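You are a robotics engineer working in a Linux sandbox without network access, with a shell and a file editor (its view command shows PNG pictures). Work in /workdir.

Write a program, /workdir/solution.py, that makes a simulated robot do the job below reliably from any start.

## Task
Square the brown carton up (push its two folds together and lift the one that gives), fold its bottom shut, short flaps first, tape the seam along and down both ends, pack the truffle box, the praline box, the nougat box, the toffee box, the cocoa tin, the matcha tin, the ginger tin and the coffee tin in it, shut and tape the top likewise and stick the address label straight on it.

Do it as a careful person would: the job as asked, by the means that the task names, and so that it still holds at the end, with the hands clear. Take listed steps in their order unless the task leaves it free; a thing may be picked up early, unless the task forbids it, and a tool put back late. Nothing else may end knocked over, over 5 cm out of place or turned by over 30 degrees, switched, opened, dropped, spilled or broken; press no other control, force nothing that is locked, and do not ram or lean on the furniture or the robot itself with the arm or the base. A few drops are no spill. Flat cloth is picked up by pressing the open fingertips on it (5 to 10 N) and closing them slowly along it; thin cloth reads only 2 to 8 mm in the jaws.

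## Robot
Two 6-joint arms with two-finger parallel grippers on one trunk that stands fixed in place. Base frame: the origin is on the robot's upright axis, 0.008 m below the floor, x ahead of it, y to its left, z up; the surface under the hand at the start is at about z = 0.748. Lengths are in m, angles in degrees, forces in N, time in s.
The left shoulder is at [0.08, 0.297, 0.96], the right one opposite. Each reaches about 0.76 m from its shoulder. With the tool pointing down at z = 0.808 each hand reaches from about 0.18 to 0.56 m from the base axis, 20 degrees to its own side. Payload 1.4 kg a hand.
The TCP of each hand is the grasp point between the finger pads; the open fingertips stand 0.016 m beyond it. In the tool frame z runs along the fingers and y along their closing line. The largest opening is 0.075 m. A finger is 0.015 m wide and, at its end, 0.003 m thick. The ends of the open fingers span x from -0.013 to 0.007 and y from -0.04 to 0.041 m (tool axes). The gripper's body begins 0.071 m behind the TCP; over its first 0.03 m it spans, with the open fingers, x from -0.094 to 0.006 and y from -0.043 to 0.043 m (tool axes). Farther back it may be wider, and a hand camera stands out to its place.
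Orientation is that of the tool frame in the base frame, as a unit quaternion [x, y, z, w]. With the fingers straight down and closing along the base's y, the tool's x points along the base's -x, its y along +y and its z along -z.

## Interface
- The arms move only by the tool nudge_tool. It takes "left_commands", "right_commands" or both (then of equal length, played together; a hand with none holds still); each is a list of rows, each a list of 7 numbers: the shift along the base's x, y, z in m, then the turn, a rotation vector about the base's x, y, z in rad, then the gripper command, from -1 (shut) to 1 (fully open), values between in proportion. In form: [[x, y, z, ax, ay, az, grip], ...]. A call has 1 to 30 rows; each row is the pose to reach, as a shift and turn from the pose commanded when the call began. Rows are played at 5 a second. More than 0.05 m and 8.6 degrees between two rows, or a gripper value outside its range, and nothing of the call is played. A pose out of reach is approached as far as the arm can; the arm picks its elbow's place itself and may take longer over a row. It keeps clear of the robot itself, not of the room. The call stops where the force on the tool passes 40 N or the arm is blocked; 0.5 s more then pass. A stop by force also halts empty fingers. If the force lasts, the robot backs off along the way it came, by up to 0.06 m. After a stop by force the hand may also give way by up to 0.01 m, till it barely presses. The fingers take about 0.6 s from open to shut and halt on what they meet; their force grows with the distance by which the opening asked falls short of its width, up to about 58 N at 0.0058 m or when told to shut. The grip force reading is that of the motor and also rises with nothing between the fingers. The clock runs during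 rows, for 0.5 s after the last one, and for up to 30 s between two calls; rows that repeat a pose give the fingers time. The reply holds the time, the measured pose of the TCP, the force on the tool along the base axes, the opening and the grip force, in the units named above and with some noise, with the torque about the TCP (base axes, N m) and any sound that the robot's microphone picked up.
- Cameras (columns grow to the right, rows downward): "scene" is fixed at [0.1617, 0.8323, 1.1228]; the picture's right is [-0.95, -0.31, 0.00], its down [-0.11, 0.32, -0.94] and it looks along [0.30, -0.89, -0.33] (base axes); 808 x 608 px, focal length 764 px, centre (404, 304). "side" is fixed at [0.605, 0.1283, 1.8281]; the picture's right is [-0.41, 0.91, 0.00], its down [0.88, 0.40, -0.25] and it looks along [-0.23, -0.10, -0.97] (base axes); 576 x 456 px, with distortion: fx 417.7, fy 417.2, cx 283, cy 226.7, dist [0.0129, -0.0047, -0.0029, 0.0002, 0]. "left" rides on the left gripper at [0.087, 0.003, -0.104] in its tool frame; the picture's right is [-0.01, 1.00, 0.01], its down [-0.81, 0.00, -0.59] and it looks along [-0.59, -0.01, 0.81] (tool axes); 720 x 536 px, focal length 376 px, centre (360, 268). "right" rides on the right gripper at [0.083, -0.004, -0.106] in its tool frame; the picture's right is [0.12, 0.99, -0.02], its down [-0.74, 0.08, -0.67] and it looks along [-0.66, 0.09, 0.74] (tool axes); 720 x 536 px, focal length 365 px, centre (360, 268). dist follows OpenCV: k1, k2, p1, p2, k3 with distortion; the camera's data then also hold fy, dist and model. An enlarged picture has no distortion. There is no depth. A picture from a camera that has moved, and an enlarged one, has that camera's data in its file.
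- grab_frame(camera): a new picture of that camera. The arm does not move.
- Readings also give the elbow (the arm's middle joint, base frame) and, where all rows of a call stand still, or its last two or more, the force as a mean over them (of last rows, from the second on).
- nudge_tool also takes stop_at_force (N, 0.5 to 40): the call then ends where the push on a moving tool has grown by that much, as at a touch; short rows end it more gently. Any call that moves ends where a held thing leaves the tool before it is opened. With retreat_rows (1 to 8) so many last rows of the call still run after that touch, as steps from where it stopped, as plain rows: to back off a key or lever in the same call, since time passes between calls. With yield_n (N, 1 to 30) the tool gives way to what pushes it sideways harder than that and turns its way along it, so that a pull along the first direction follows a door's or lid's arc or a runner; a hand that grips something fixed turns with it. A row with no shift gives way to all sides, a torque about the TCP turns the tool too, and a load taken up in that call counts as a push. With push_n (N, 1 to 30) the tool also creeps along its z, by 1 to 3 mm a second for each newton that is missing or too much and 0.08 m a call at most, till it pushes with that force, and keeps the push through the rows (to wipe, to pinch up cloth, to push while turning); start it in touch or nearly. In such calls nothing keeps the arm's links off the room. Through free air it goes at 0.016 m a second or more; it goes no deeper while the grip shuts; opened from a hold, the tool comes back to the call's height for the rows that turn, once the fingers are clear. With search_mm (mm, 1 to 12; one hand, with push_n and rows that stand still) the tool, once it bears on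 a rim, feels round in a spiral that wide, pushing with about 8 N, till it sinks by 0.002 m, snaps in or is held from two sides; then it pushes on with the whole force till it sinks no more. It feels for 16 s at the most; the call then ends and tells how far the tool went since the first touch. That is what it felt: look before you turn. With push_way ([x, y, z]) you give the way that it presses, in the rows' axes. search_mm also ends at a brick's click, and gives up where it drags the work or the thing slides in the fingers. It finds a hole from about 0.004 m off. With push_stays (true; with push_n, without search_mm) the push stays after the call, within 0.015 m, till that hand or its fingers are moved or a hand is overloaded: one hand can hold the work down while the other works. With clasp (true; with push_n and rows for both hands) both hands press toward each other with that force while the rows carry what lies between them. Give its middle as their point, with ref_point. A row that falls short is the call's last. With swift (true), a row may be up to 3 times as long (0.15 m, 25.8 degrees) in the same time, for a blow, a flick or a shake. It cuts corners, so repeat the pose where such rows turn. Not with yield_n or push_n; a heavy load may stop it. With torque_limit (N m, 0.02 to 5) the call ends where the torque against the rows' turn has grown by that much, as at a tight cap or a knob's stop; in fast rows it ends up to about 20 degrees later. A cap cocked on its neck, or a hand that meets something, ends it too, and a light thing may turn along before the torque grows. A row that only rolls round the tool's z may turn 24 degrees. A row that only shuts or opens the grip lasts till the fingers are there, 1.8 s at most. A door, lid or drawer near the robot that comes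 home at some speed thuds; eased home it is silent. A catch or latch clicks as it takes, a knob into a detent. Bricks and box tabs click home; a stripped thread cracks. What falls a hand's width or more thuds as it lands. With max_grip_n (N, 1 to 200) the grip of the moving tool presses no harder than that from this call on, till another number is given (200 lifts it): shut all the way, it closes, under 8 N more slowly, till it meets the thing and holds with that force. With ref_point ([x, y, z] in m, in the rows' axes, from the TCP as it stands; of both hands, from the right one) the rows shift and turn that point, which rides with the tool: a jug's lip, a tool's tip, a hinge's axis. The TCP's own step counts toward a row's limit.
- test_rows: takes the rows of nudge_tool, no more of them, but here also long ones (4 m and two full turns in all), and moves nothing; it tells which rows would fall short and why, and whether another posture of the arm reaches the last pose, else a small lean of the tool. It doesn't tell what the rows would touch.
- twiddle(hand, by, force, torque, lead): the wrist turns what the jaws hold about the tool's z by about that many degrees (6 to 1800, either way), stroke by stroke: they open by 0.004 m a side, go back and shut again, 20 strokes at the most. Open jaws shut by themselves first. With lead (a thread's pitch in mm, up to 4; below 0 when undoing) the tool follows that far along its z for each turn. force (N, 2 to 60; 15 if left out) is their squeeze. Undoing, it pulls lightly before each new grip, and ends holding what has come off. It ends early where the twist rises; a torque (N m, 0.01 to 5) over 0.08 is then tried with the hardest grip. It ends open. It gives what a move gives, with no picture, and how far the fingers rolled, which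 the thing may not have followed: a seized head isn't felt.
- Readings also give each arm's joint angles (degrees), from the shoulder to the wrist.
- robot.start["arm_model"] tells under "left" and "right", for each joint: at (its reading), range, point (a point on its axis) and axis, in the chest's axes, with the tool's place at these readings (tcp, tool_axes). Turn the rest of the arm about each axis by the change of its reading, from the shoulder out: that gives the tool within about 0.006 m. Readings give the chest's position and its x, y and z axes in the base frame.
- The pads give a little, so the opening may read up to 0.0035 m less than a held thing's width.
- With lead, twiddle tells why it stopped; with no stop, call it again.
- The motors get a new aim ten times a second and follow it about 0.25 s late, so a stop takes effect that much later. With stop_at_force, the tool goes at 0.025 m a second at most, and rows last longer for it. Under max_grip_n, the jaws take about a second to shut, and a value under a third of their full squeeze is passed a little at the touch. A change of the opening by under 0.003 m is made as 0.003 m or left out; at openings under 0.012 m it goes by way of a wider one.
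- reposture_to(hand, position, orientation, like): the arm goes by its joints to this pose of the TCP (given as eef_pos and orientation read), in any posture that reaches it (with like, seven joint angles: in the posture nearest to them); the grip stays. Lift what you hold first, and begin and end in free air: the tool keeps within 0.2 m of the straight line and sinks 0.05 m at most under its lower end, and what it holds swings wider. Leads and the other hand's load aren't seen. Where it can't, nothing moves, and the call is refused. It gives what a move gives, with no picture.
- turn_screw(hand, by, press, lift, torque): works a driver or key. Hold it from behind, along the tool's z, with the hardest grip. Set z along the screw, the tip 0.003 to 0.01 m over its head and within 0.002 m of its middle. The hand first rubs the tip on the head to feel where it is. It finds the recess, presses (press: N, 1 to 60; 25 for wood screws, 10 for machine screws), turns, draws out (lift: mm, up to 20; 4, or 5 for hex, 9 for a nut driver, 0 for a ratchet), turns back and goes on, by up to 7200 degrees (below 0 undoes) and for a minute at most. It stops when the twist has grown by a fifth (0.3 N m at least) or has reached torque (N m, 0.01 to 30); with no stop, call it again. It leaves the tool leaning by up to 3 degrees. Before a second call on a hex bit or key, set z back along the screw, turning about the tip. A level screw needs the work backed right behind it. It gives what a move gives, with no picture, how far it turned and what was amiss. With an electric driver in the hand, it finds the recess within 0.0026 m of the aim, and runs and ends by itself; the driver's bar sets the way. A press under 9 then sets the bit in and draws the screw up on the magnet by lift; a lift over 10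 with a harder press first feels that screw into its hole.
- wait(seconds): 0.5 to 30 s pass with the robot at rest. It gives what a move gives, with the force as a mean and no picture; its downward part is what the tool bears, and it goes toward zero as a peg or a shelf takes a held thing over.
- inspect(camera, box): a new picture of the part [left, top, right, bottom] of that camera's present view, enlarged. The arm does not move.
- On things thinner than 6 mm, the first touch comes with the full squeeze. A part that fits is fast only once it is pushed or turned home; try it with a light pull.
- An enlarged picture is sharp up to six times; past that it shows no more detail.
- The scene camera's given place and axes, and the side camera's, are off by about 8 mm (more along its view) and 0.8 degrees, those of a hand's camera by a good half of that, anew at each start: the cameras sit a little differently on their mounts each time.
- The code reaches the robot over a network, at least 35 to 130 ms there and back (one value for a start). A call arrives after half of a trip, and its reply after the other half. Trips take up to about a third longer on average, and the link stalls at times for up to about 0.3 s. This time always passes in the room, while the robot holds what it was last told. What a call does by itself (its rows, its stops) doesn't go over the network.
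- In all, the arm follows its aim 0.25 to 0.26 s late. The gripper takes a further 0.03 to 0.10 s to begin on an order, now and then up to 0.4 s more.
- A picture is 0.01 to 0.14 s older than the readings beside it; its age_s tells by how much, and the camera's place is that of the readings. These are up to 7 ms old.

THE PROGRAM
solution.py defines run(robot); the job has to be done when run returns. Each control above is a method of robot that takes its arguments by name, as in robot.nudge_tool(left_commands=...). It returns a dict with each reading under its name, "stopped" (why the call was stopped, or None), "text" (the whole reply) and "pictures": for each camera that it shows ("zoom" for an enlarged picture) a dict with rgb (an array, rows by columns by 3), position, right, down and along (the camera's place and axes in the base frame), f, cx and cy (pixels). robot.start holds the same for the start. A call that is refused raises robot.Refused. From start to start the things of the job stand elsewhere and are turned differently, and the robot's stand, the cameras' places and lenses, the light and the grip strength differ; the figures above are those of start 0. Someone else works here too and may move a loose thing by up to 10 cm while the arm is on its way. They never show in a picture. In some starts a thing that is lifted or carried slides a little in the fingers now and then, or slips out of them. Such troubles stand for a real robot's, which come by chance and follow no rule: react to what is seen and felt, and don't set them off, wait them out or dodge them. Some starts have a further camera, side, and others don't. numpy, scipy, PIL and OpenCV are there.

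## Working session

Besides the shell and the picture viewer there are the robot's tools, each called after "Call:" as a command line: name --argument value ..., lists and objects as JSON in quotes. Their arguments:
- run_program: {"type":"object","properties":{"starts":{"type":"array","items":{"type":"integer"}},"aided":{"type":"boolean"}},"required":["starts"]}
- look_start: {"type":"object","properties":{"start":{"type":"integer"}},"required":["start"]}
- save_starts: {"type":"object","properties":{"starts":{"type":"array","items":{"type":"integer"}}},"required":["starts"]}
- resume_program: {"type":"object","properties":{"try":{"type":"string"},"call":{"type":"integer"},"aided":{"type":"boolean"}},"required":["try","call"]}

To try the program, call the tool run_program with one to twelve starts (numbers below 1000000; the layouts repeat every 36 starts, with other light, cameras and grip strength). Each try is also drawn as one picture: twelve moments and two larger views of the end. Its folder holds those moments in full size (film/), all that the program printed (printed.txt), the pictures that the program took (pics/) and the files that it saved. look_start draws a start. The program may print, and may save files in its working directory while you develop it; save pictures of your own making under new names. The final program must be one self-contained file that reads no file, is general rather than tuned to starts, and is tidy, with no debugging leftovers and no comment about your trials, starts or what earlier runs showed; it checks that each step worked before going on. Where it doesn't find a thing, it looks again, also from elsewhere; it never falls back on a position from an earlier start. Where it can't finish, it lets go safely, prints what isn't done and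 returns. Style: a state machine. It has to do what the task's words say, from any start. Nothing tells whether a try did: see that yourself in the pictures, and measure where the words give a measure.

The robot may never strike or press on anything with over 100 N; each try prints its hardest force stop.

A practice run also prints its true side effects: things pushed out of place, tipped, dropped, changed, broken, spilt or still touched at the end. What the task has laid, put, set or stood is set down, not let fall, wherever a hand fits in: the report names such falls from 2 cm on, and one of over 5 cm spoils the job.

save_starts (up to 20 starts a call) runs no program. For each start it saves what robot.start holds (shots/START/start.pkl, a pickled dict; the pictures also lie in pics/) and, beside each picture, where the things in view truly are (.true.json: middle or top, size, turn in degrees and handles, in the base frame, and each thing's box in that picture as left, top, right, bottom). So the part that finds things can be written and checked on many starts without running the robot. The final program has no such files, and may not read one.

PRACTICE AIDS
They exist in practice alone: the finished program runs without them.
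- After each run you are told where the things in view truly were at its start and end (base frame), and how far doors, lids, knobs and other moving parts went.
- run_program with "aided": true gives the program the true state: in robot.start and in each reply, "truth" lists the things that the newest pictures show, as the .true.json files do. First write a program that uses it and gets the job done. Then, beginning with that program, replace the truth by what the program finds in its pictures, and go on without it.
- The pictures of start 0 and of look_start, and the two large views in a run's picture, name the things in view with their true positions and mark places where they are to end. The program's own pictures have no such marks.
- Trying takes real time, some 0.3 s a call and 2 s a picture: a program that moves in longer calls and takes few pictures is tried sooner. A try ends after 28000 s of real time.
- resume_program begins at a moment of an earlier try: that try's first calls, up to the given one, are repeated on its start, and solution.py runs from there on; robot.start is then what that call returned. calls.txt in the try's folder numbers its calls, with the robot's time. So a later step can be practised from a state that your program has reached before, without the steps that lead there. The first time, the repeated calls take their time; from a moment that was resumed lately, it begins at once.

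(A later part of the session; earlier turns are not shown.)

```bash
cd /workdir; cat src/4_things.py; cat src/3_see.py | sed -n 1,297p
```

```text
# ---------------------------------------------------------------- the things on the table

class Table:
    """The table top, with its frame at the near left corner."""
    WIDTH = 1.275

    def __init__(self, views, height):
        dark, w = votes(views, DARK, height), self.WIDTH
        edges = [np.vstack([line((-d, 0), (-d, -w)), line((0, d), (.25, d)), line((0, -w - d), (.25, -w - d))]) for d in (.01, -.01)]
        place, yaw, self.score = seek([(dark, edges[0], 1), (dark, edges[1], -1)], range(-15, 16))
        self.z, self.pose = height, flat(place + Z * height, yaw)

    def inside(self, points):
        """How far points lie within the edges."""
        x, y, _ = np.moveaxis(self.pose.inv() @ points, -1, 0)
        return np.minimum(x, np.minimum(-y, y + self.WIDTH))

    def blocks(self, sunk=0):
        return [Block(self.pose @ Pose((.4, -self.WIDTH / 2, -.1 - sunk)), (.41, self.WIDTH / 2 + .01, .1))]


class Thing:
    """Something that stands upright, with its frame at its foot."""
    SURE, TURN = .65, 4

    def __init__(self, name):
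        self.name, self.pose, self.dropped = name, None, False

    def find(self, views, height, allowed):
        """Seek it all over the allowed part of the table."""
        place, yaw, score = seek(self.probes(lambda colour, z: votes(views, colour, height + z)), self.YAWS, allowed)
        return score > self.SURE and self.refine(views, flat(place + Z * height, yaw))

    def refine(self, views, guess):
        """Measure it near a guess. Tells how well the pictures bear it out: 0 if it is not there."""
        fit = Fit(lambda x: self.solids(flat(x[:3], x[3])), [*guess.p, guess.yaw], (.01, .01, .0015, self.TURN), views, step=6)
        there = fit.share > .33 and fit.count > 12
        if there:
            self.pose = flat(fit.x[:3], fit.x[3])
        return fit.share * there

    def balls(self, pose):
        return np.column_stack([pose @ self.BALLS[:, :3], self.BALLS[:, 3]])


class Good(Thing):
    """A box or tin to be packed. If it has fallen on its side, its lid faces along x."""
    HEIGHT, WEIGHT, WIDTHS, BALANCE, BALLS = .0365, .4, (.03, .068), vec(0, 0, .018), np.array([(0, 0, .018, .028)])
    OUTLINE, ON_SIDE, TURN, SURE = oblong(-.023, .023, -.023, .023), Pose((-HEIGHT / 2, 0, .0232), rot(Y, 90)), 15, .5

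    def __init__(self, name, colour, lying=False):
        super().__init__(name)
        self.colour, self.packed, self.lying = colour, False, lying

    @property
    def square(self):
        return self.lying or isinstance(self, Box)

    def body(self, pose):
        return pose @ self.ON_SIDE if self.lying else pose

    def probes(self, votes_at):
        top = votes_at(self.colour, self.HEIGHT - .004)
        return [(votes_at(self.colour, .015), filled(self.OUTLINE * .7), .7), (top, border(self.OUTLINE * .8), .5),
                (top, border(self.OUTLINE * 1.35), -.5), (top, disc(0, 0, .05), -.3)]

    def find(self, views, height, allowed):
        """One that was dropped is also sought lying."""
        self.lying = False
        best = super().find(views, height, allowed)
        if self.dropped:
            place, turn, score = seek(Good.probes(self, lambda colour, z: votes(views, colour, height + z)), Box.YAWS, allowed)
            for lying, yaw in [(False, turn)] + [(True, turn + more) for more in (0, 45, 90, 135)] if score > .4 else ():
                trial = type(self)(self.name, self.colour, lying)
                merit = trial.refine(views, flat(place + Z * height, yaw)) - .06 * lying
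                if merit > best:
                    best, self.pose, self.lying = merit, trial.pose, lying
            if self.lying and self.printed(views, -1) > self.printed(views, 1):
                self.pose = self.pose @ flat((0, 0, 0), 180)
        return best

    def printed(self, views, end):
        """Above 0 if an end of the lying good is seen to bear print, as its lid does; below 0 if it is seen to be plain."""
        points, normal = self.body(self.pose) @ np.insert(filled(disc(0, 0, .013)), 2, self.HEIGHT * (end > 0), 1), self.pose.R[:, 0] * end
        seen = [view for view in views if unit(view.pose.p - points[0]) @ normal > .4 and view.shows(points, view.project(points)).all()]
        return sum(np.clip(view.colours(view.project(points)).std(0).max() / .08, 0, 2) - 1 for view in seen)


class Box(Good):
    YAWS = range(0, 90, 10)

    def solids(self, pose):
        return [Solid(self.body(pose), self.OUTLINE, 0, .036, self.colour)]

    def blocks(self):
        return [Block(self.body(self.pose) @ Pose(Z * .018), (.023, .023, .018))]


class Tin(Good):
    YAWS, SURE = (0,), .65

    def probes(self, votes_at):
        lid, body = votes_at(CREAM, self.HEIGHT), votes_at(self.colour, self.HEIGHT - .007)
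        return [(lid, filled(disc(0, 0, .012)), .6), (lid, disc(0, 0, .028), -.4), (body, disc(0, 0, .021), .7),
                (votes_at(self.colour, .012), disc(0, 0, .01), .3), (body, disc(0, 0, .045), -.7)]

    def solids(self, pose):
        body = Solid(self.body(pose), disc(0, 0, .0233), 0, .037, self.colour)
        return [body] if self.lying else [body, Solid(pose, disc(0, 0, .018, 16), .037, .0372, CREAM)]

    def blocks(self):
        return [Block(self.body(self.pose) @ flat(Z * .0185, yaw), (.0215, .0125, .0185)) for yaw in (0, 60, 120)]


def all_goods():
    return [Box('truffle box', Colour((148, 188), (.33, 2))), Box('praline box', Colour((200, 235), (.4, 2))),
            Box('nougat box', Colour((315, 357), (.3, .8))), Box('toffee box', Colour((16, 37), (.6, 2))),
            Tin('cocoa tin', RED), Tin('matcha tin', Colour((62, 105), (.38, 2))),
            Tin('ginger tin', Colour((32, 54), (.55, 2))), Tin('coffee tin', Colour(light=(-1, .36)))]


class Gun(Thing):
    """The tape gun, lying on its side: x runs from the handle to the nose."""
    YAWS, WIDTHS = range(-180, 180, 5), (.012, .03)
    ROLLER, ROLLER_RADIUS, BALANCE, WEIGHT = vec(.1422, -.052, .03), .0115, vec(.015, 0, .029), 4.4
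    HANDLE, ROLL, HUB = oblong(-.153, -.024, -.0272, -.0078), disc(.036, .0095, .0537, 28), disc(.036, .0095, .0373, 24)
    BALLS = np.array([(*p, .029, .028) for p in disc(.038, .009, .028, 8)]
                     + [(.1422, -.052, z, .0115) for z in (.012, .029, .044)]
                     + [(x, y, z, r) for x, y, r in ((.122, -.036, .012), (.1, -.04, .014)) for z in (.014, .041)]
                     + [(x, -.0175, .027, .014) for x in np.linspace(-.141, -.03, 6)])

    def probes(self, votes_at):
        red, amber, handle = votes_at(RED, .052), votes_at(AMBER, .045), votes_at(RED, .03)
        return [(red, filled(disc(.036, .0095, .03)), .5), (amber, disc(.036, .0095, .047), .5),
                (handle, line((-.145, -.0175), (-.03, -.0175)), .7)]

    def solids(self, pose):
        return [Solid(pose, self.ROLL, .003, .052, AMBER), Solid(pose, self.HUB, .052, .0525, RED),
                Solid(pose, self.HANDLE, .0125, .043, RED), Solid(pose, oblong(.08, .154, -.064, -.02), 0, .056)]

    def blocks(self):
        return [Block(self.pose @ flat((.036, .0095, .027), yaw), (.05, .029, .027)) for yaw in (0, 60, 120)] + [
            Block(self.pose @ Pose((.118, -.04, .027)), (.036, .024, .027)),
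            Block(self.pose @ Pose((-.085, -.0175, .022)), (.069, .011, .022))]


class Feeder(Thing):
    """The label feeder. Its frame lies under the middle of the label, x away from the label's free end."""
    YAWS, HEIGHT = range(-180, 180, 5), .075

    def probes(self, votes_at):
        white, navy = votes_at(WHITE, self.HEIGHT), votes_at(NAVY, self.HEIGHT - .005)
        rim = [line((0, .047), (.075, .047)), line((.075, .047), (.075, -.047)), line((.075, -.047), (0, -.047))]
        return [(white, filled(oblong(-.045, .025, -.028, .028)), .6), (white, border(oblong(-.06, .04, -.042, .042)), -.4),
                (navy, np.vstack(rim), .6)]

    def solids(self, pose):
        return Label('').solids(pose + Z * self.HEIGHT) + [Solid(pose, oblong(-.025, .092, -.06, .06), 0, self.HEIGHT - .002, DARK)]

    def blocks(self):
        return [Block(self.pose @ Pose((.033, 0, .037)), (.059, .06, .037))]


class Label(Thing):
    """The address label. Its balls are the room that it takes as it hangs from the jaws."""
    WEIGHT, WIDTHS, BALANCE, TURN = 0, (-1, .005), vec(0, 0, 0), 8
    BALLS = np.array([(x, y, z, .014) for x, z in ((0, -.005), (.035, -.02)) for y in (-.02, .02)])

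    def solids(self, pose):
        return [Solid(pose, oblong(-.05, .031, -.0325, .0325), 0, .0003, WHITE)]


class Card(Thing):
    """The instruction card that leans behind the work, with its frame in the middle of its lower edge."""
    YAWS, SURE = range(-40, 41, 2), .5

    def probes(self, votes_at):
        cream = votes_at(CREAM, 0)
        ends = [line((.01, side * .235), (.01, side * .26)) for side in (1, -1)]
        return [(cream, filled(oblong(.01, .04, -.21, .21)), 1), (cream, line((-.012, -.22), (-.012, .22)), -.5),
                (cream, np.vstack(ends), -.3)]

    def solids(self, pose):
        return [Solid(pose @ Pose(R=rot(Y, -60)), oblong(0, .3, -.21, .21), 0, .001, CREAM)]

    def blocks(self):
        return [Block(self.pose @ Pose(R=rot(Y, -60)) @ Pose((.15, 0, -.08)), (.155, .215, .082))]


# ---------------------------------------------------------------- pictures

def chroma(rgb):
    logs = np.log(rgb + 6)
    return np.stack([logs[..., 0] - logs[..., 1], logs[..., 2] - logs[..., 1]], -1)


def sample(image, pixels):
    rows = pixels.reshape(len(pixels), -1, 2).astype(np.float32)
    return cv2.remap(image, rows, None, cv2.INTER_LINEAR, borderMode=cv2.BORDER_REPLICATE).reshape(pixels.shape[:-1] + image.shape[2:])


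class Colour:
    """Ranges of hue (degrees), of strength (0 to 1) and of lightness (the table's is 1)."""

    def __init__(self, hue=None, strength=(-1, 2), light=(-1, 9)):
        self.hue, self.strength, self.light = hue, strength, light

    def likeness(self, rgb):
        """1 for this colour, -1 for another, 0 where it is too dark to tell."""
        hue, strength, light = np.moveaxis(cv2.cvtColor(rgb.reshape(len(rgb), -1, 3), cv2.COLOR_RGB2HSV).reshape(rgb.shape), -1, 0)
        alike = np.minimum(np.minimum(strength - self.strength[0], self.strength[1] - strength) / .06,
                           np.minimum(light - self.light[0], self.light[1] - light) / .06)
        if self.hue is None:
            return np.clip(alike, -1, 1)
        alike = np.minimum(alike, ((self.hue[1] - self.hue[0]) / 2 - np.abs(wrap(hue - sum(self.hue) / 2))) / 4)
        return np.clip(alike, -1, 1) * np.clip((light - .15) / .15, np.where(alike > 0, .4, 0), 1).astype(np.float32)


BROWN, RED, AMBER = Colour((20, 52), (.22, 2)), Colour((-8, 16), (.55, 2)), Colour((24, 44), (.58, 2))
NAVY, DARK = Colour((195, 235), (.12, 2), (-1, .8)), Colour(light=(-1, .55))
WHITE, CREAM = Colour(None, (-1, .15), (1.1, 9)), Colour(None, (-1, .3), (1.1, 9))


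class View:
    """A picture, balanced on the grey table, and its camera (x right, y down, z along)."""
    COARSE = 6

    def __init__(self, data, arms, arm=None):
        rgb, self.f, self.centre = np.asarray(data['rgb'], np.uint8), data['f'], vec(data['cx'], data['cy']) - .5
        if data.get('dist') is not None:
            K, plain = (np.array([[self.f, 0, self.centre[0]], [0, fy, self.centre[1]], [0, 0, 1]]) for fy in (data['fy'], self.f))
            rgb = cv2.undistort(rgb, K, np.array(data['dist']), None, plain)
        self.rgb, self.size = cv2.GaussianBlur(rgb, (0, 0), .7), vec(*rgb.shape[1::-1])
        self.given = self.pose = Pose(data['position'], frame(data['along'], vec(*data['right'])))
        self.arm, self.doubt = arm, np.repeat([.0015, .004], 3)
        if arm:
            self.read_q, self.mount = arm.read_q, arm.read_pose.inv() @ self.given
            self.pose = arm.camera(self.read_q, self.mount)
        self.gain, self.covered = self.balance(), self.cover(arms)

    def balance(self):
        few = self.rgb[::self.COARSE, ::self.COARSE].reshape(-1, 3).astype(np.float32)
        few = few[(few.max(1) < 250) & (few.max(1) > .5 * np.percentile(few.max(1), 85))]
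        tints, grey, white = chroma(few), np.zeros(2), 170
        for width in (.25, .12, .06, .04):
            near = np.linalg.norm(tints - grey, axis=1) < width
            if near.sum() > 150:
                grey, white = np.median(tints[near], 0), np.median(few[near, 1])
        return (np.exp([-grey[0], 0, -grey[1]]) / white).astype(np.float32)

    def lattice(self):
        return np.stack(np.meshgrid(*(np.arange(0, n, self.COARSE) for n in self.size)), -1)

    def cover(self, arms):
        """A coarse picture of how far along each ray an arm is met."""
        rays = self.rays(self.lattice()).astype(np.float32)
        rays /= np.linalg.norm(rays, axis=2, keepdims=True)
        covered = np.full(rays.shape[:2], 9, np.float32)
        for arm in arms:
            centres, radii = arm.chain.balls(arm.q, arm.hand())
            for centre, radius in zip(centres[0] - self.pose.p, radii + (.002 if arm is self.arm else .006)):
                far = norm(centre)
                if centre @ self.pose.R[:, 2] > .04 and far > radius:
                    np.minimum(covered, far, covered, where=rays @ centre.astype(np.float32) > math.sqrt(far ** 2 - radius ** 2))
        return covered

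    def project(self, points, pose=None):
        pose = pose or self.pose
        q = (points - pose.p) @ pose.R
        return q[..., :2] / np.maximum(q[..., 2:], .002) * self.f + self.centre

    def rays(self, pixels, pose=None):
        flat_rays = (pixels - self.centre) / self.f
        return np.concatenate([flat_rays, np.ones_like(flat_rays[..., :1])], -1) @ (pose or self.pose).R.T

    def shows(self, points, pixels):
        """Which points lie in the picture with no arm before them."""
        inside = ((pixels >= 3) & (pixels <= self.size - 4)).all(-1)
        column, row = np.moveaxis(np.rint(np.where(inside[..., None], pixels, 0) / self.COARSE - .1).astype(int), -1, 0)
        return inside & (self.covered[row, column] > np.linalg.norm(points - self.pose.p, axis=-1))

    def colours(self, pixels):
        return sample(self.rgb, pixels) * self.gain


# ---------------------------------------------------------------- seeking things on the table

CELL = .005
CELLS = np.moveaxis(np.mgrid[20:220, -180:160, :1][..., 0], 0, -1) * CELL


def votes(views, colour, height):
    """A map of the table: how much the pictures agree on this colour at this height."""
    points, total, count = CELLS + Z * height, 0, .5
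    for view in views:
        pixels = view.project(points)
        seen = view.shows(points, pixels)
        total, count = total + colour.likeness(view.colours(pixels)) * seen, count + seen
    return (total / count).astype(np.float32)


def seek(probes, yaws, allowed=True):
    """The place, turn and score at which probes (a map, points, a weight) add up to most."""
    best = (None, 0, -np.inf)
    for yaw in yaws:
        score = 0
        for table, points, weight in probes:
            cells = np.rint(np.asarray(points)[:, :2] @ rot(Z, yaw)[:2, :2].T / CELL).astype(int)
            n = np.abs(cells).max()
            kernel = np.zeros((2 * n + 1, 2 * n + 1), np.float32)
            np.add.at(kernel, tuple(cells.T + n), weight / len(cells))
            score = score + cv2.filter2D(table, -1, kernel, borderType=cv2.BORDER_CONSTANT)
        score = np.where(allowed, score, -9)
        cell = np.unravel_index(score.argmax(), score.shape)
        if score[cell] > best[2]:
            best = (CELLS[cell], yaw, float(score[cell]))
    return best


def oblong(x0, x1, y0, y1):
    return np.array([(x0, y0), (x1, y0), (x1, y1), (x0, y1)])


def disc(x, y, radius, n=20):
    return np.array([(x + radius * cos(a), y + radius * sin(a)) for a in np.arange(n) * 360 / n])


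def line(a, b):
    return np.linspace(a, b, int(math.dist(a, b) / CELL) + 1, endpoint=False)


def border(outline):
    """Points along an outline."""
    return np.vstack([line(a, b) for a, b in zip(outline, np.roll(outline, -1, 0))])


def filled(outline):
    """Points all over a convex outline."""
    middle = outline.mean(0)
    return np.vstack([border(middle + (outline - middle) * s) for s in (.2, .4, .6, .8, 1)])


# ---------------------------------------------------------------- fitting shapes to pictures

class Solid:
    """A prism: a convex outline (anticlockwise in the pose's xy) between two heights. A fluted one has a cut edge on top."""

    def __init__(self, pose, outline, low, high, colour=None, fluted=False):
        self.n, self.colour, self.fluted = len(outline), colour, fluted
        corners = np.empty((2, self.n, 3))
        corners[..., :2], corners[0, :, 2], corners[1, :, 2] = outline, low, high
        self.corners, self.up = pose @ corners.reshape(-1, 3), pose.R[:, 2]

    @cached_property
    def faces(self):
        """Outward normals and offsets of the sides, then of the bottom and the top."""
        low = self.corners[:self.n]
        normals = np.cross(np.roll(low, -1, 0) - low, self.up)
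        normals = np.vstack([normals / np.linalg.norm(normals, axis=1)[:, None], -self.up, self.up])
        return normals, (normals * np.vstack([low, low[0], self.corners[self.n]])).sum(1)

    def rim(self, eye):
        """Pairs of corners between a face that the eye sees and one that it doesn't."""
        normals, offsets = self.faces
        seen, n = normals @ eye > offsets, self.n
        pairs = [(i, i + n) for i in range(n) if seen[i] != seen[i - 1]]
        return pairs + [(i + k * n, (i + 1) % n + k * n) for k in (0, 1) for i in range(n) if seen[i] != seen[n + k]]

    def met(self, eye, rays):
        """How far along each ray it is met (infinite for a miss)."""
        normals, offsets = self.faces
        slope = rays @ normals.T
        t = (offsets - normals @ eye) / np.where(np.abs(slope) < 1e-9, 1e-9, slope)
        enter, leave = np.where(slope < 0, t, 0).max(-1), np.where(slope < 0, np.inf, t).min(-1)
        return np.where(enter < leave, enter, np.inf)


class Marks:
    """Points on the outlines and cut edges of solids, as far as a camera sees them."""

    def __init__(self, solids, view, pose, step):
        self.solids, self.view = solids, view
        corners, first, lines = np.vstack([s.corners for s in solids]), 0, []
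        for k, solid in enumerate(solids):
            if solid.colour:
                lines += [(first + i, first + i, first + j, first + j, k, 0) for i, j in solid.rim(pose.p)]
            if solid.fluted and unit(pose.p - solid.corners[4]) @ solid.up > .2:
                lines.append((first + 4, first + 5, first + 6, first + 7, k, 1))
            first += len(solid.corners)
        lines = np.array(lines, int).reshape(-1, 6)
        p, q = corners[lines[:, :2]].mean(1), corners[lines[:, 2:4]].mean(1)
        length = np.linalg.norm(q - p, axis=1)
        counts = np.clip(length * view.f / np.linalg.norm((p + q) / 2 - pose.p, axis=1) / step + .5, 0, 40).astype(int)
        line = np.repeat(np.arange(len(lines)), counts)
        share = (np.arange(len(line)) - (np.cumsum(counts) - counts)[line] + .5) / counts[line]
        self.ends, self.weights = lines[line, :4], np.column_stack([1 - share, 1 - share, share, share]) / 2
        points, owners, fluted = self.points(corners), lines[line, 4], lines[line, 5] > 0
        pixels, depth = view.project(points, pose), (points - pose.p) @ pose.R[:, 2]
        along = view.project(points + ((q - p) / length[:, None])[line] * .001, pose) - pixels
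        normals = along[:, ::-1] * (1, -1) / (np.linalg.norm(along, axis=1)[:, None] + 1e-9)
        inward = view.project(np.array([s.corners.mean(0) for s in solids])[owners] * .02 + points * .98, pose)
        normals *= np.where(((pixels - inward) * normals).sum(1) < 0, -1, 1)[:, None]
        keep, rays = view.shows(points, pixels), view.rays(np.stack([pixels, pixels + normals * 1.2]), pose)
        for solid in solids:
            straight, beside = solid.met(pose.p, rays)
            alike = np.array([s.colour is solid.colour for s in solids])[owners]
            keep &= (straight > depth - .003) & (np.isinf(beside) | ~alike | fluted)
        self.ends, self.weights, self.pixels, self.normals, self.owners, self.fluted, self.depth = (
            k[keep] for k in (self.ends, self.weights, pixels, normals, owners, fluted, depth))

    def points(self, corners):
        return (corners[self.ends] * self.weights[..., None]).sum(1)

    def offsets(self, reach):
        """How far along each normal the picture has that edge, and how plainly (0 to 1)."""
        view, fluted, span = self.view, self.fluted, int(np.clip(reach / 2, 3, 8))
        steps = np.arange(-reach - span - 1, reach + span + 2)
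        lines = self.pixels[:, None] + self.normals[:, None] * steps[:, None]
        rgb, response = view.colours(lines), np.zeros(lines.shape[:2], np.float32)
        kernel = np.sign(np.arange(span, -span - 1, -1.))[None] / (2 * span)
        for colour in {self.solids[k].colour for k in set(self.owners[~fluted])}:
            mine = np.array([s.colour is colour for s in self.solids])[self.owners] & ~fluted
            response[mine] = cv2.filter2D(colour.likeness(rgb[mine]), -1, kernel) * 2 - .7
        if fluted.any():
            across = self.normals[fluted, None, None, ::-1] * (1, -1) * view.f / self.depth[fluted, None, None, None]
            band = view.colours(lines[fluted][:, :, None] + across * np.linspace(-.006, .006, 13)[:, None])
            light = band.max(-1)
            ripple = np.abs(np.diff(light, axis=2)).mean(2) / (light.mean(2) + .1) * (BROWN.likeness(band.mean(2)) > -.2)
            response[fluted] = np.tanh(cv2.GaussianBlur(ripple, (0, 1), 1.5) * 6) * 1.3 - .3
        i = (response - .3 * (steps / reach) ** 2 - 9 * (np.abs(steps) > reach)).argmax(1)
        rows, near = np.arange(len(i))[:, None], np.clip(i[:, None] + np.arange(-2, 3), 1, len(steps) - 2)
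        slope = np.linalg.norm(np.diff(rgb, axis=1), axis=2)
        peak = np.where(fluted[:, None], response[rows, near], (slope[:, 1:] + slope[:, :-1])[rows, near - 1])
        peak = (peak - peak.min(1)[:, None]) ** 2 + 1e-9
        return (steps[near] * peak).sum(1) / peak.sum(1), np.clip(response[rows[:, 0], i] * 1.5, 0, 1)


class Fit:
    """Adjusts a shape's numbers, and each camera within its doubt, until the shape's edges lie on the pictures'."""

    def __init__(self, shape, guess, doubt, views, reaches=(28, 18, 12, 8, 5, 4, 3), step=9, cameras=None):
        n, cameras = len(guess), cameras or (lambda x: [view.pose for view in views])
        start, doubt = np.r_[guess, np.zeros(6 * len(views))], np.concatenate([doubt] + [v.doubt for v in views])
        x = start.copy()
        for reach in reaches:
            solids, poses = shape(x[:n]), cameras(x[:n])
            corners = np.vstack([s.corners for s in solids])
            varied = [(np.vstack([s.corners for s in shape(y)]), cameras(y)) for y in x[:n] + np.diag(doubt[:n]) * .01]
            J, miss, trust, self.found = [np.zeros((0, len(x)))], [[]], [[]], []
            for k, view in enumerate(views):
                own = slice(n + 6 * k, n + 6 * k + 6)
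                slip = twist(x[own])
                marks = Marks(solids, view, poses[k] @ slip, step)
                if not len(marks.pixels):
                    continue
                offset, plain = marks.offsets(reach)
                points, rows = marks.points(corners), np.zeros((len(offset), len(x)))
                shifted = [view.project(marks.points(c), p[k] @ slip) for c, p in varied]
                shifted += [view.project(points, poses[k] @ twist(y)) for y in x[own] + np.diag(view.doubt) * .01]
                rows[:, np.r_[:n, own]] = (((np.array(shifted) - marks.pixels) * marks.normals).sum(2) * 100).T
                J, miss, trust = J + [rows], miss + [offset], trust + [plain]
                self.found.append((marks, offset, plain))
            J, miss, trust = np.vstack(J), np.concatenate(miss), np.concatenate(trust)
            change = np.zeros(len(x))
            for width in reach * np.array([1, .6, .4, .3, .25, .25]):
                weighed = J.T * (trust / (1 + ((miss - J @ change) / width) ** 2) ** 2 / (1 + width) ** 2 / 3)
                change = np.linalg.solve(weighed @ J + np.eye(len(x)), weighed @ miss + (start - x) / doubt)
            x += change * doubt
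        agree = trust * (np.abs(miss - J @ change) < 1.5)
        self.x, self.count, self.share = x[:n], float(agree.sum()), float(agree.sum() / max(len(agree), 1))
        self.solids = shape(self.x)
        self.cameras = {view: pose @ twist(slip) for view, pose, slip in zip(views, cameras(self.x), x[n:].reshape(-1, 6))}

    def overlap(self, colour):
        """1 if the shape has this colour all over and nothing right beside it has, else less by the share that differs."""
        wrong, area = 0, 0
        for view, pose in self.cameras.items():
            pixels = view.lattice()[::2, ::2]
            rays = view.rays(pixels, pose)
            far = np.min([solid.met(pose.p, rays) for solid in self.solids], 0) * np.linalg.norm(rays, axis=2)
            seen, inside, alike = view.covered[::2, ::2] > np.minimum(far, 2), np.isfinite(far), colour.likeness(view.colours(pixels))
            beside = (cv2.dilate(inside.astype(np.uint8), np.ones((7, 7))) > 0) & ~inside
            wrong, area = wrong + (seen & (inside & (alike < -.5) | beside & (alike > .6))).sum(), area + (seen & inside).sum()
        return (area - wrong) / (area + 5)
```

```bash
cd /workdir; cat src/6_plans.py
```

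```text
# ---------------------------------------------------------------- choosing how a hand does a step

def attitudes(step, steepest=90):
    """Tool axes that point down or lean up to so far, with every roll."""
    return np.array([rot(heading(toward), lean) @ DOWN @ rot(Z, roll) for lean in range(0, steepest + 1, step)
                     for toward in np.linspace(0, 360, max(1, round(360 / step * sin(lean))), endpoint=False)
                     for roll in range(0, 360, step)])


DOWN, NOWHERE = frame(-Z, -X), np.zeros((0, 4))
ATTITUDES = attitudes(15)
PAD = vec(-.003, 0, .006)
FINGER_TIP = np.array([(x, y, .016) for x in (-.013, .007) for y in (-.0023, .0023)])


def touch(point, R, way, force=0):
    """The shut fingertips bear on a point, with the corner or edge that is foremost along a way."""
    ahead = FINGER_TIP @ (way @ R)
    at = FINGER_TIP[ahead > ahead.max() - 1e-4].mean(0)
    return Aim(tip_at(point, R, at), way * force, None, at)


def ease(gap):
    """1 for a gap that is ample, 0 for one that is too tight."""
    return np.minimum(gap / .015 + .3, 1)


class Step:
    """One hand's way through a step. Its merit is 1 at best, and 0 or less where it can't be done."""

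    def __init__(self, merit=-1., arm=None, aims=(), hand=None):
        self.merit, self.arm, self.aims, self.hand = merit, arm, aims, hand

    @cached_property
    def balls(self):
        return self.arm.balls(np.array([self.arm.solve(aim.pose)[0] for aim in self.aims]), self.hand)

    @property
    def swept(self):
        """Centres and radii of all the room that the arm needs on the way."""
        centres, radii = self.balls
        return centres.reshape(1, -1, 3), np.tile(radii, len(centres))


class Plan:
    """All the ways (a cost and aims each) in which a hand could do a step, in a frame that is placed later."""

    def __init__(self, ways, opening=0, near=(), load=None):
        costs, self.ways = zip(*ways)
        self.P, self.R = (np.array([[getattr(aim.pose, part) for aim in way] for way in self.ways]) for part in 'pR')
        self.hand, self.near = hand_balls(opening), near
        room = np.ones(len(costs))
        for block in near:
            centres = self.P[:, :, None] + self.hand[:, :3] @ self.R.swapaxes(2, 3)
            room = np.minimum(room, ease((block.distance(centres) - self.hand[:, 3])[..., 8:].min((1, 2))))
        self.kept = np.flatnonzero(room > 0)
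        self.P, self.R, self.room, self.worth = (k[self.kept] for k in (self.P, self.R, room, np.exp(-np.array(costs))))
        self.hand = self.hand if load is None else np.vstack([self.hand, load])

    def best(self, arm, frames, blocks, other=None, least=0.):
        """The best way for an arm, with the plan's frame in one place or in one for each aim."""
        frames = frames if isinstance(frames, list) else [frames] * self.P.shape[1]
        p, R = np.array([f.p for f in frames]), np.array([f.R for f in frames])
        Q, margin = arm.chain.solve_all(((R @ self.P[..., None])[..., 0] + p).reshape(-1, 3), (R @ self.R).reshape(-1, 3, 3))
        Q, bound = Q.reshape(-1, len(frames), 6), np.minimum(margin.reshape(-1, len(frames)).min(1) / 16, self.room)
        order, space, chosen = np.argsort(-bound * self.worth), Space(arm.chain, self.hand, blocks, other), None
        for start in range(0, len(order), 12):
            some = order[start:start + 12]
            if bound[some[0]] * self.worth[some[0]] <= least:
                break
            gaps = space.gaps(Q[some].reshape(-1, 6)).reshape(len(some), -1).min(1)
            centres, radii = arm.chain.balls(Q[some].reshape(-1, 6), NOWHERE)
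            centres = (centres.reshape(len(some), len(frames), -1, 3) - p[:, None]) @ R
            for block in self.near:
                gaps = np.minimum(gaps, (block.distance(centres) - radii).min((1, 2)))
            merits = np.minimum(bound[some], ease(gaps)) * self.worth[some]
            if merits.max() > least:
                least, chosen = float(merits.max()), self.ways[self.kept[some[merits.argmax()]]]
        return Step(least, arm, [aim.within(f) for aim, f in zip(chosen, frames)], self.hand) if chosen else Step()


def finest(steps):
    return max(steps, key=lambda step: step.merit)


def pick_best(choices, merit, enough=1.):
    """Of (worth, choice) pairs, the choice for which worth times merit(choice, least) is most, or None."""
    best, chosen = 0, None
    for worth, choice in sorted(choices, key=lambda pair: -pair[0]):
        if worth * enough <= best * 1.05:
            break
        value = worth * min(merit(choice, best / worth), enough)
        if value > best:
            best, chosen = value, choice
    return chosen


# ---------------------------------------------------------------- the ways of each step

OPENING = ((9, 18), (18, 15), (30, 9), (45, 6), (60, 4), (75, 3), (90, 2.5))
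BENDING = (90, 100, 110, 120, 130, 138)


@cache
def squaring_plan(side, off, start):
    """The frame lies on the table under the left fold, x toward the right one.

    The aims: over the table, beside the fold, at it, through the corner angles of OPENING, then those of BENDING.
    The left fingertips bear on the lower board of their fold, the right fingers' flank on the upper board of theirs.
    """
    angles = [start] + [max(a, start) for a, _ in OPENING]

    def way(turn, tilt):
        def tip(x, z, lean, force, down=0):
            return touch(vec(x, off, z), rot(X, tilt) @ rot(Y, -side * lean) @ frame(-Z, turn * Y), -Z).exerting((side * force, 0, -down))

        forces = np.interp(angles, *zip(*OPENING))
        if side > 0:
            opening = [tip(-BOARD * sin(a), .001, np.interp(a, (30, 75), (24, 34)), force, force / 6) for a, force in zip(angles, forces)]
            bending = [tip(-.007, .05, 40, 0)] + [tip(-.006, .05, 58, a / 35) for a in BENDING]
        else:
            opening = [tip(LONG + .001 + SHORT * cos(a) + BOARD * sin(a), max(SHORT * sin(a) - .004 - a / 9000, .003), 7, force)
                       for a, force in zip(angles, forces)]
            bending = [tip(LONG + (.007 - .05 * cos(a)) / sin(a) + .14 * cos(a), .14 * sin(a), 24, a / 35) for a in (90, *BENDING)]
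        beside = opening[0].exerting() + -X * side * .016
        return [beside + Z * .02, beside, *opening, *bending]

    return Plan((abs(tilt) / 25, way(turn, tilt)) for turn in (1, -1) for tilt in range(-30, 31, 10))


@cache
def sliding_plan(side, corner, lying, closed, *folds):
    """The frame lies on the table under the carton's middle: the fingertips bear on one end of it, from the table if it lies."""
    carton = Carton(Pose(), corner, closed, dict(zip(ENDS + SIDES, folds))).placed(vec(0, 0, 0), 0, lying)
    end, inward = X * (-side * (LONG / 2 + BOARD) - lying * cos(corner) * SHORT / 2), X * side
    if lying:
        force = inward * 7 - Z * (2.5 if side > 0 else .5)
        touches = [(abs(tilt) / 40 + lean / 200, touch(end + Z * .001, rot(X, tilt) @ rot(Y, -side * lean) @ frame(-Z, turn * Y), -Z))
                   for turn, tilt, lean in product((1, -1), range(-30, 31, 10), range(25, 66, 10))]
    else:
        force = inward * (10 if closed else 5)
        touches = [(cost, touch(end + Z * (carton.depth - .028), R, inward)) for cost, R in clasping(side, .05)]

    def way(aim):
        near = aim.exerting(force * Z)
        return [aim + (Z * .023 - inward * .025), near + inward * -.015, near + inward * .004] + [aim.exerting(force)] * 5

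    return Plan(((cost, way(aim)) for cost, aim in touches), 0, carton.blocks())


def clasping(side, least=.3):
    """Costs and tool axes with which one corner of the fingertips bears on an end wall."""
    return [(.4 - min(abs(R[0, 0]), .3) - .1 * R[0, 2] * side, R) for R in ATTITUDES if R[0, 2] * side > least]


@cache
def pinch_plan(side, corner, leads):
    """In the carton's frame: the jaws come over a flap's free edge, then hold it, bent outward by each of the leads."""
    carton = Carton(corner=corner)
    hinge, half = carton.hinge(side)

    def way(turn, slant, off, share):
        poses = [hinge @ Pose((BOARD / 2, off, .057), rot(Y, lead * share) @ rot(X, slant) @ frame(-Z, turn * Y)) for lead in leads]
        return [Aim(pose) for pose in [poses[0].back(.05 / cos(slant) ** .5), *poses]]

    ways = ((abs(slant) / 400 + abs(off) * 3 + abs(share - 1) / 5, way(turn, slant, off, share)) for turn, slant, off, share in product(
        (1, -1), range(-60, 61, 12), np.linspace(-.4, .4, 5) * half, (.5, 1, 1.4) if any(leads) else (1,)))
    return Plan(ways, .04, carton.blocks([side]) + [Block(hinge @ Pose((BOARD / 2, 0, .03)), (0, half, .03))])


@cache
def edge_plan(side, start=0):
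    """In the carton's frame: the fingertips lie across a flap's free edge and press it down along its arc."""
    carton = Carton(folds=dict.fromkeys(ENDS, 95 * (side in SIDES)) | {'front': 45 * (side == 'back')})
    hinge, half = carton.hinge(side)
    force, lowest = (9, -.045) if side in ENDS else (13, .003)
    arc = [(rot(Y, -a) @ vec(BOARD * min(.5 + a / 60, 1), 0, FLAP) + X * .008 * (a / 52) ** 2, np.interp(a, (25, 52), (force, 4)))
           for a in [start] + [a for a in (6, 13, 22, 32, 42, 52) if a > start + 4]]
    points = [(arc[0][0] + Z * .014, 0), *arc, *((vec(-.056, 0, z), 4) for z in np.linspace(.03, lowest, 5 if side in ENDS else 3))]
    ways = ((abs(lean) / 300 + abs(off) * 2 + abs(skew) / 120,
             [Aim(tip_at(p + vec(.005 * (turn < 0), off, 0), rot(Z, skew) @ rot(X, lean) @ frame(-Z, turn * X)), -Z * f).within(hinge)
              for p, f in points])
            for turn, lean, skew, off in product((1, -1)[:1 + (side in SIDES)], range(-40, 41, 10), range(-30, 31, 15), np.linspace(-.5, .5, 5) * half))
    return Plan(ways, 0, carton.blocks([side]))


@cache
def keeping_plan(end, side):
    """In the carton's frame: the fingertips come between the long flaps and keep a short one down while one of those closes."""
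    carton = Carton(folds=dict.fromkeys(ENDS, 90) | {side: 40})
    sign, ways = vec(1 if end == 'right' else -1, 1 if side == 'front' else -1, 1), []
    for R, x, y in product(ATTITUDES, (.047, .065), (0, .025, .045)):
        aim = touch(sign * (x, y, -.004), R, -Z, 1)
        ways.append((.3 * (1 + R[2, 2]), [aim.exerting() + (Z * .03 - R[:, 2] * (.02, 0, .02)), aim]))
    return Plan(ways, 0, carton.blocks(ENDS))


@cache
def squeeze_plan(side):
    """In the carton's frame: the open jaws come down astride an end wall and its bent flap, and close on both."""
    carton = Carton(folds=dict.fromkeys(ENDS, 70))
    points = ((-.012, .05, 0), (-.012, 0, 3), (-.012, -.03, 3), (-.003, -.03, 0))

    def way(turn, lean, tilt, off):
        R = rot(X, lean) @ rot(Y, tilt) @ frame(-Z, turn * Y)
        return [Aim(tip_at(vec(x, off, z), R), -Z * f).within(carton.hinge(side)[0]) for x, z, f in points]

    return Plan(((abs(k[1]) / 200 + abs(k[2]) / 70 + abs(k[3]) * 2, way(*k)) for k in product(
        (1, -1), range(-40, 41, 10), (-10, 0, 10), (-.04, -.02, 0, .02, .04))), Arm.FULL, carton.blocks([side]))


@cache
def shutting_plan():
    """In the carton's frame: the open hand comes down astride the seam's left end and holds both long flaps shut."""
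    def way(lean):
        R = rot(Y, lean) @ DOWN
        return [touch(vec(-.08, 0, BOARD + z), R, -Z).exerting(-Z * force, opening) for z, force, opening in (
            (.075, 0, .075), (.04, 2, .075), (.02, 6, .075), (.01, 8, .06), (0, 10, .05), (0, 14, .05))]

    return Plan(((abs(lean + 10) / 200, way(lean)) for lean in range(-50, 31, 10)), Arm.FULL, Carton(folds=SHUT).blocks(SIDES))


SHUT = dict.fromkeys(ENDS + SIDES, 90)
STEADY = ((-.04, .06), (0, .06), (.04, .06))


@cache
def dab_plan(*points):
    """In the carton's frame: the shut fingertips come down on one of these points of its top."""
    return Plan(((.7 * (1 + R[2, 2]) + abs(R[2, 0]) * .2, [touch(vec(*p, BOARD), R, -Z)]) for p in points for R in attitudes(15, 60)),
                0, Carton(folds=SHUT).blocks())


def gun_grip(reverse):
    """The tool on the gun's handle; reversed, its camera is on the side of the roll."""
    return Pose((-.045 if reverse else -.065, -.0175, .026), frame(sin(20) * X - cos(20) * Z, X if reverse else -X))


@cache
def gun_plan(reverse):
    return Plan([(0, [Aim(gun_grip(reverse) + Z * .06), Aim(gun_grip(reverse))])], .045)


@cache
def nudging_plan(far):
    """In the gun's frame: the fingertips come down behind the roll and push it ahead."""
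    return Plan((1 + R[2, 2] + abs(R[0, 0]) / 4, [touch(vec(x, .016, z), R, X) for x, z in ((-.035, .08), (-.035, .03), (far - .018, .03))])
                for R in attitudes(15, 30) if R[0, 2] > .1 and abs(R[0, 0]) < .5)


def rolling(grip, x, z, pitch, force=(0, 0, 0)):
    """In the carton's frame: the gun's roller on the line of the seam, the gun pitched about it."""
    R = rot(Y, pitch + 90) @ rot(X, 90)
    return Aim(tip_at(vec(x, 0, z), R, Gun.ROLLER) @ grip, force, None, grip.inv() @ Gun.ROLLER)


AT_WALL, ON_TOP, TAB = LONG / 2 + BOARD + Gun.ROLLER_RADIUS, BOARD + Gun.ROLLER_RADIUS, .058
TAPING = ((AT_WALL + .03, -.053, 10), (AT_WALL, -.053, 10), (AT_WALL, .01, 10), (.06, ON_TOP, 0), (0, ON_TOP, -10),
          (-.05, ON_TOP, -25), (-.1, ON_TOP, -52), (-AT_WALL, .005, -55), (-AT_WALL, -.06, -55), (-AT_WALL - .03, -.06, -34))


@cache
def taping_plan(first=0):
    grip = gun_grip(True)
    return Plan([(0, [rolling(grip, *k) for k in TAPING[first:]])], .02, load=Gun('').balls(grip.inv()))


PIVOT = vec(0, -.0575, -.0225)


@cache
def pivot_plan(side):
    """The frame lies amid the two fingertips that hold the carton by its end walls."""
    wall = -X * side * (LONG / 2 + BOARD)
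    return Plan(((cost, [touch(wall, R, X * side)] * 7) for cost, R in clasping(side)), 0, [Block(Pose(), (LONG / 2 + BOARD, .2, .2))])


OFF_MIDDLE = .005


def good_grip(tilt, short=0.):
    """The tool on a good, tilted about the jaws' closing line."""
    return tip_at(vec(-short, 0, Good.HEIGHT - np.interp(tilt, (20, 30), (.007, .011))), rot(Y, -tilt) @ DOWN, PAD)


@cache
def dragging_plan():
    """The frame lies amid a good's top, x away from the arm: the fingertips press on it and draw it nearer."""
    return Plan((abs(R[1, 2]) / 3, [touch(vec(x, 0, z), R, -Z, force) for x, z, force in ((.006, .02, 0), (.006, 0, 3), (-.07, 0, 3))])
                for R in attitudes(10, 70) if R[0, 2] > .3)


@cache
def picking_plan(square, tilt, short=0., askew=False):
    """In a good's frame: from above to the grip. A box is taken by its faces, unless that may be askew."""
    grip = good_grip(tilt, short)
    yaws = range(0, 360, 90 if square and not askew else 10)
    return Plan(((square * abs(wrap(yaw, 90)) / 25, [Aim(pose).within(flat((0, 0, 0), yaw)) for pose in (grip.back(.02) + Z * .035, grip)])
                 for yaw in yaws), .066)


@cache
def righting_plan():
    """In a lying good's frame: the jaws take it aslant, from the side of its lid, so that they can stand it up."""
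    grips = [Good.ON_SIDE @ good_grip(tilt, .006) @ tip_at(PAD, rot(Z, roll), PAD) for tilt, roll in ((50, 0), (40, 180))]
    return Plan(((0, [Aim(grip.back(.02) + Z * .04), Aim(grip)]) for grip in grips), .066)


@cache
def packing_plan(tilt, x, y, z, square):
    """In the carton's frame: a good goes down between the flaps, shy of its neighbour, to its place, in five aims.

    Then the hand rises off it. By a box it comes down again on the side of the carton's middle, and pushes it to the wall.
    """
    def way(yaw, cant, entry):
        grip, out = flat((0, 0, 0), yaw) @ good_grip(tilt, OFF_MIDDLE), np.sign(y)
        path = [(y / 2 + entry / 1200, FLAP + .02 - z, entry), (y, 0, cant + 200 * y * square)]
        path = [*np.linspace(*path, 5), (y, .034, path[1][2])]
        path += [(out * far, high, cant + 200 * out * far) for far, high in ((-.018, .034), (-.018, .004), (.036, .004)) if square]
        return [Aim(tip_at(vec(x + shy * (high > .04), across, z + high) + grip @ TIP, rot(X, lean) @ grip.R)) for across, high, lean in path]

    shy, yaws = .005 * (x > 0), (0, 180) if square else (-20, -10, 0, 10, 20, 160, 170, 180, 190, 200)
    return Plan(((abs(cant) / 30 + abs(entry) / 200 + abs(wrap(yaw, 180)) / 100, way(yaw, cant, entry)) for yaw, cant, entry in product(
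        yaws, (-4, 0, 4) if square else (-8, -4, 0, 4, 8), range(-30, 31, 10))), .056, Carton(closed=True).blocks())


def label_grip(skew, turn, dip=0):
    """The tool on the label's free end, in the label's frame. The jaws come askew, and bend that end squarely up."""
    return Pose((-.038, 0, 0), rot(Y, dip)) @ tip_at(-X * .008 * abs(sin(skew)), frame(heading(skew), turn * heading(skew + 90)))


@cache
def label_plan(skew, turn, laying):
    """In the label's frame. To take it, the jaws come before its free end, onto it, up with it as they close, and off.

    To lay it, its far end touches first and the jaws come down on an arc about that. The last three aims draw them away.
    """
    def way(dip):
        arc = [.085 * vec(1 - cos(a), 0, sin(a)) for a in np.linspace(dip + 10, dip / 3, 5)]
        shifts = (arc[0] + Z * .015, *arc, *(arc[-1] + vec(*k) for k in ((-.012, 0, 0), (-.025, 0, .01), (-.025, 0, .04)))) if laying else (
            -X * .035, X * 0, .021 * vec(1 - cos(dip), 0, sin(dip)), Z * .03, vec(-.01, 0, .05), vec(-.04, 0, .08))
        return [Aim(label_grip(skew, turn, dip) + shift) for shift in shifts]

    return Plan(((dip / 120, way(dip)) for dip in range(12, 73 if laying else 61, 4)), .012 if laying else .03)
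```

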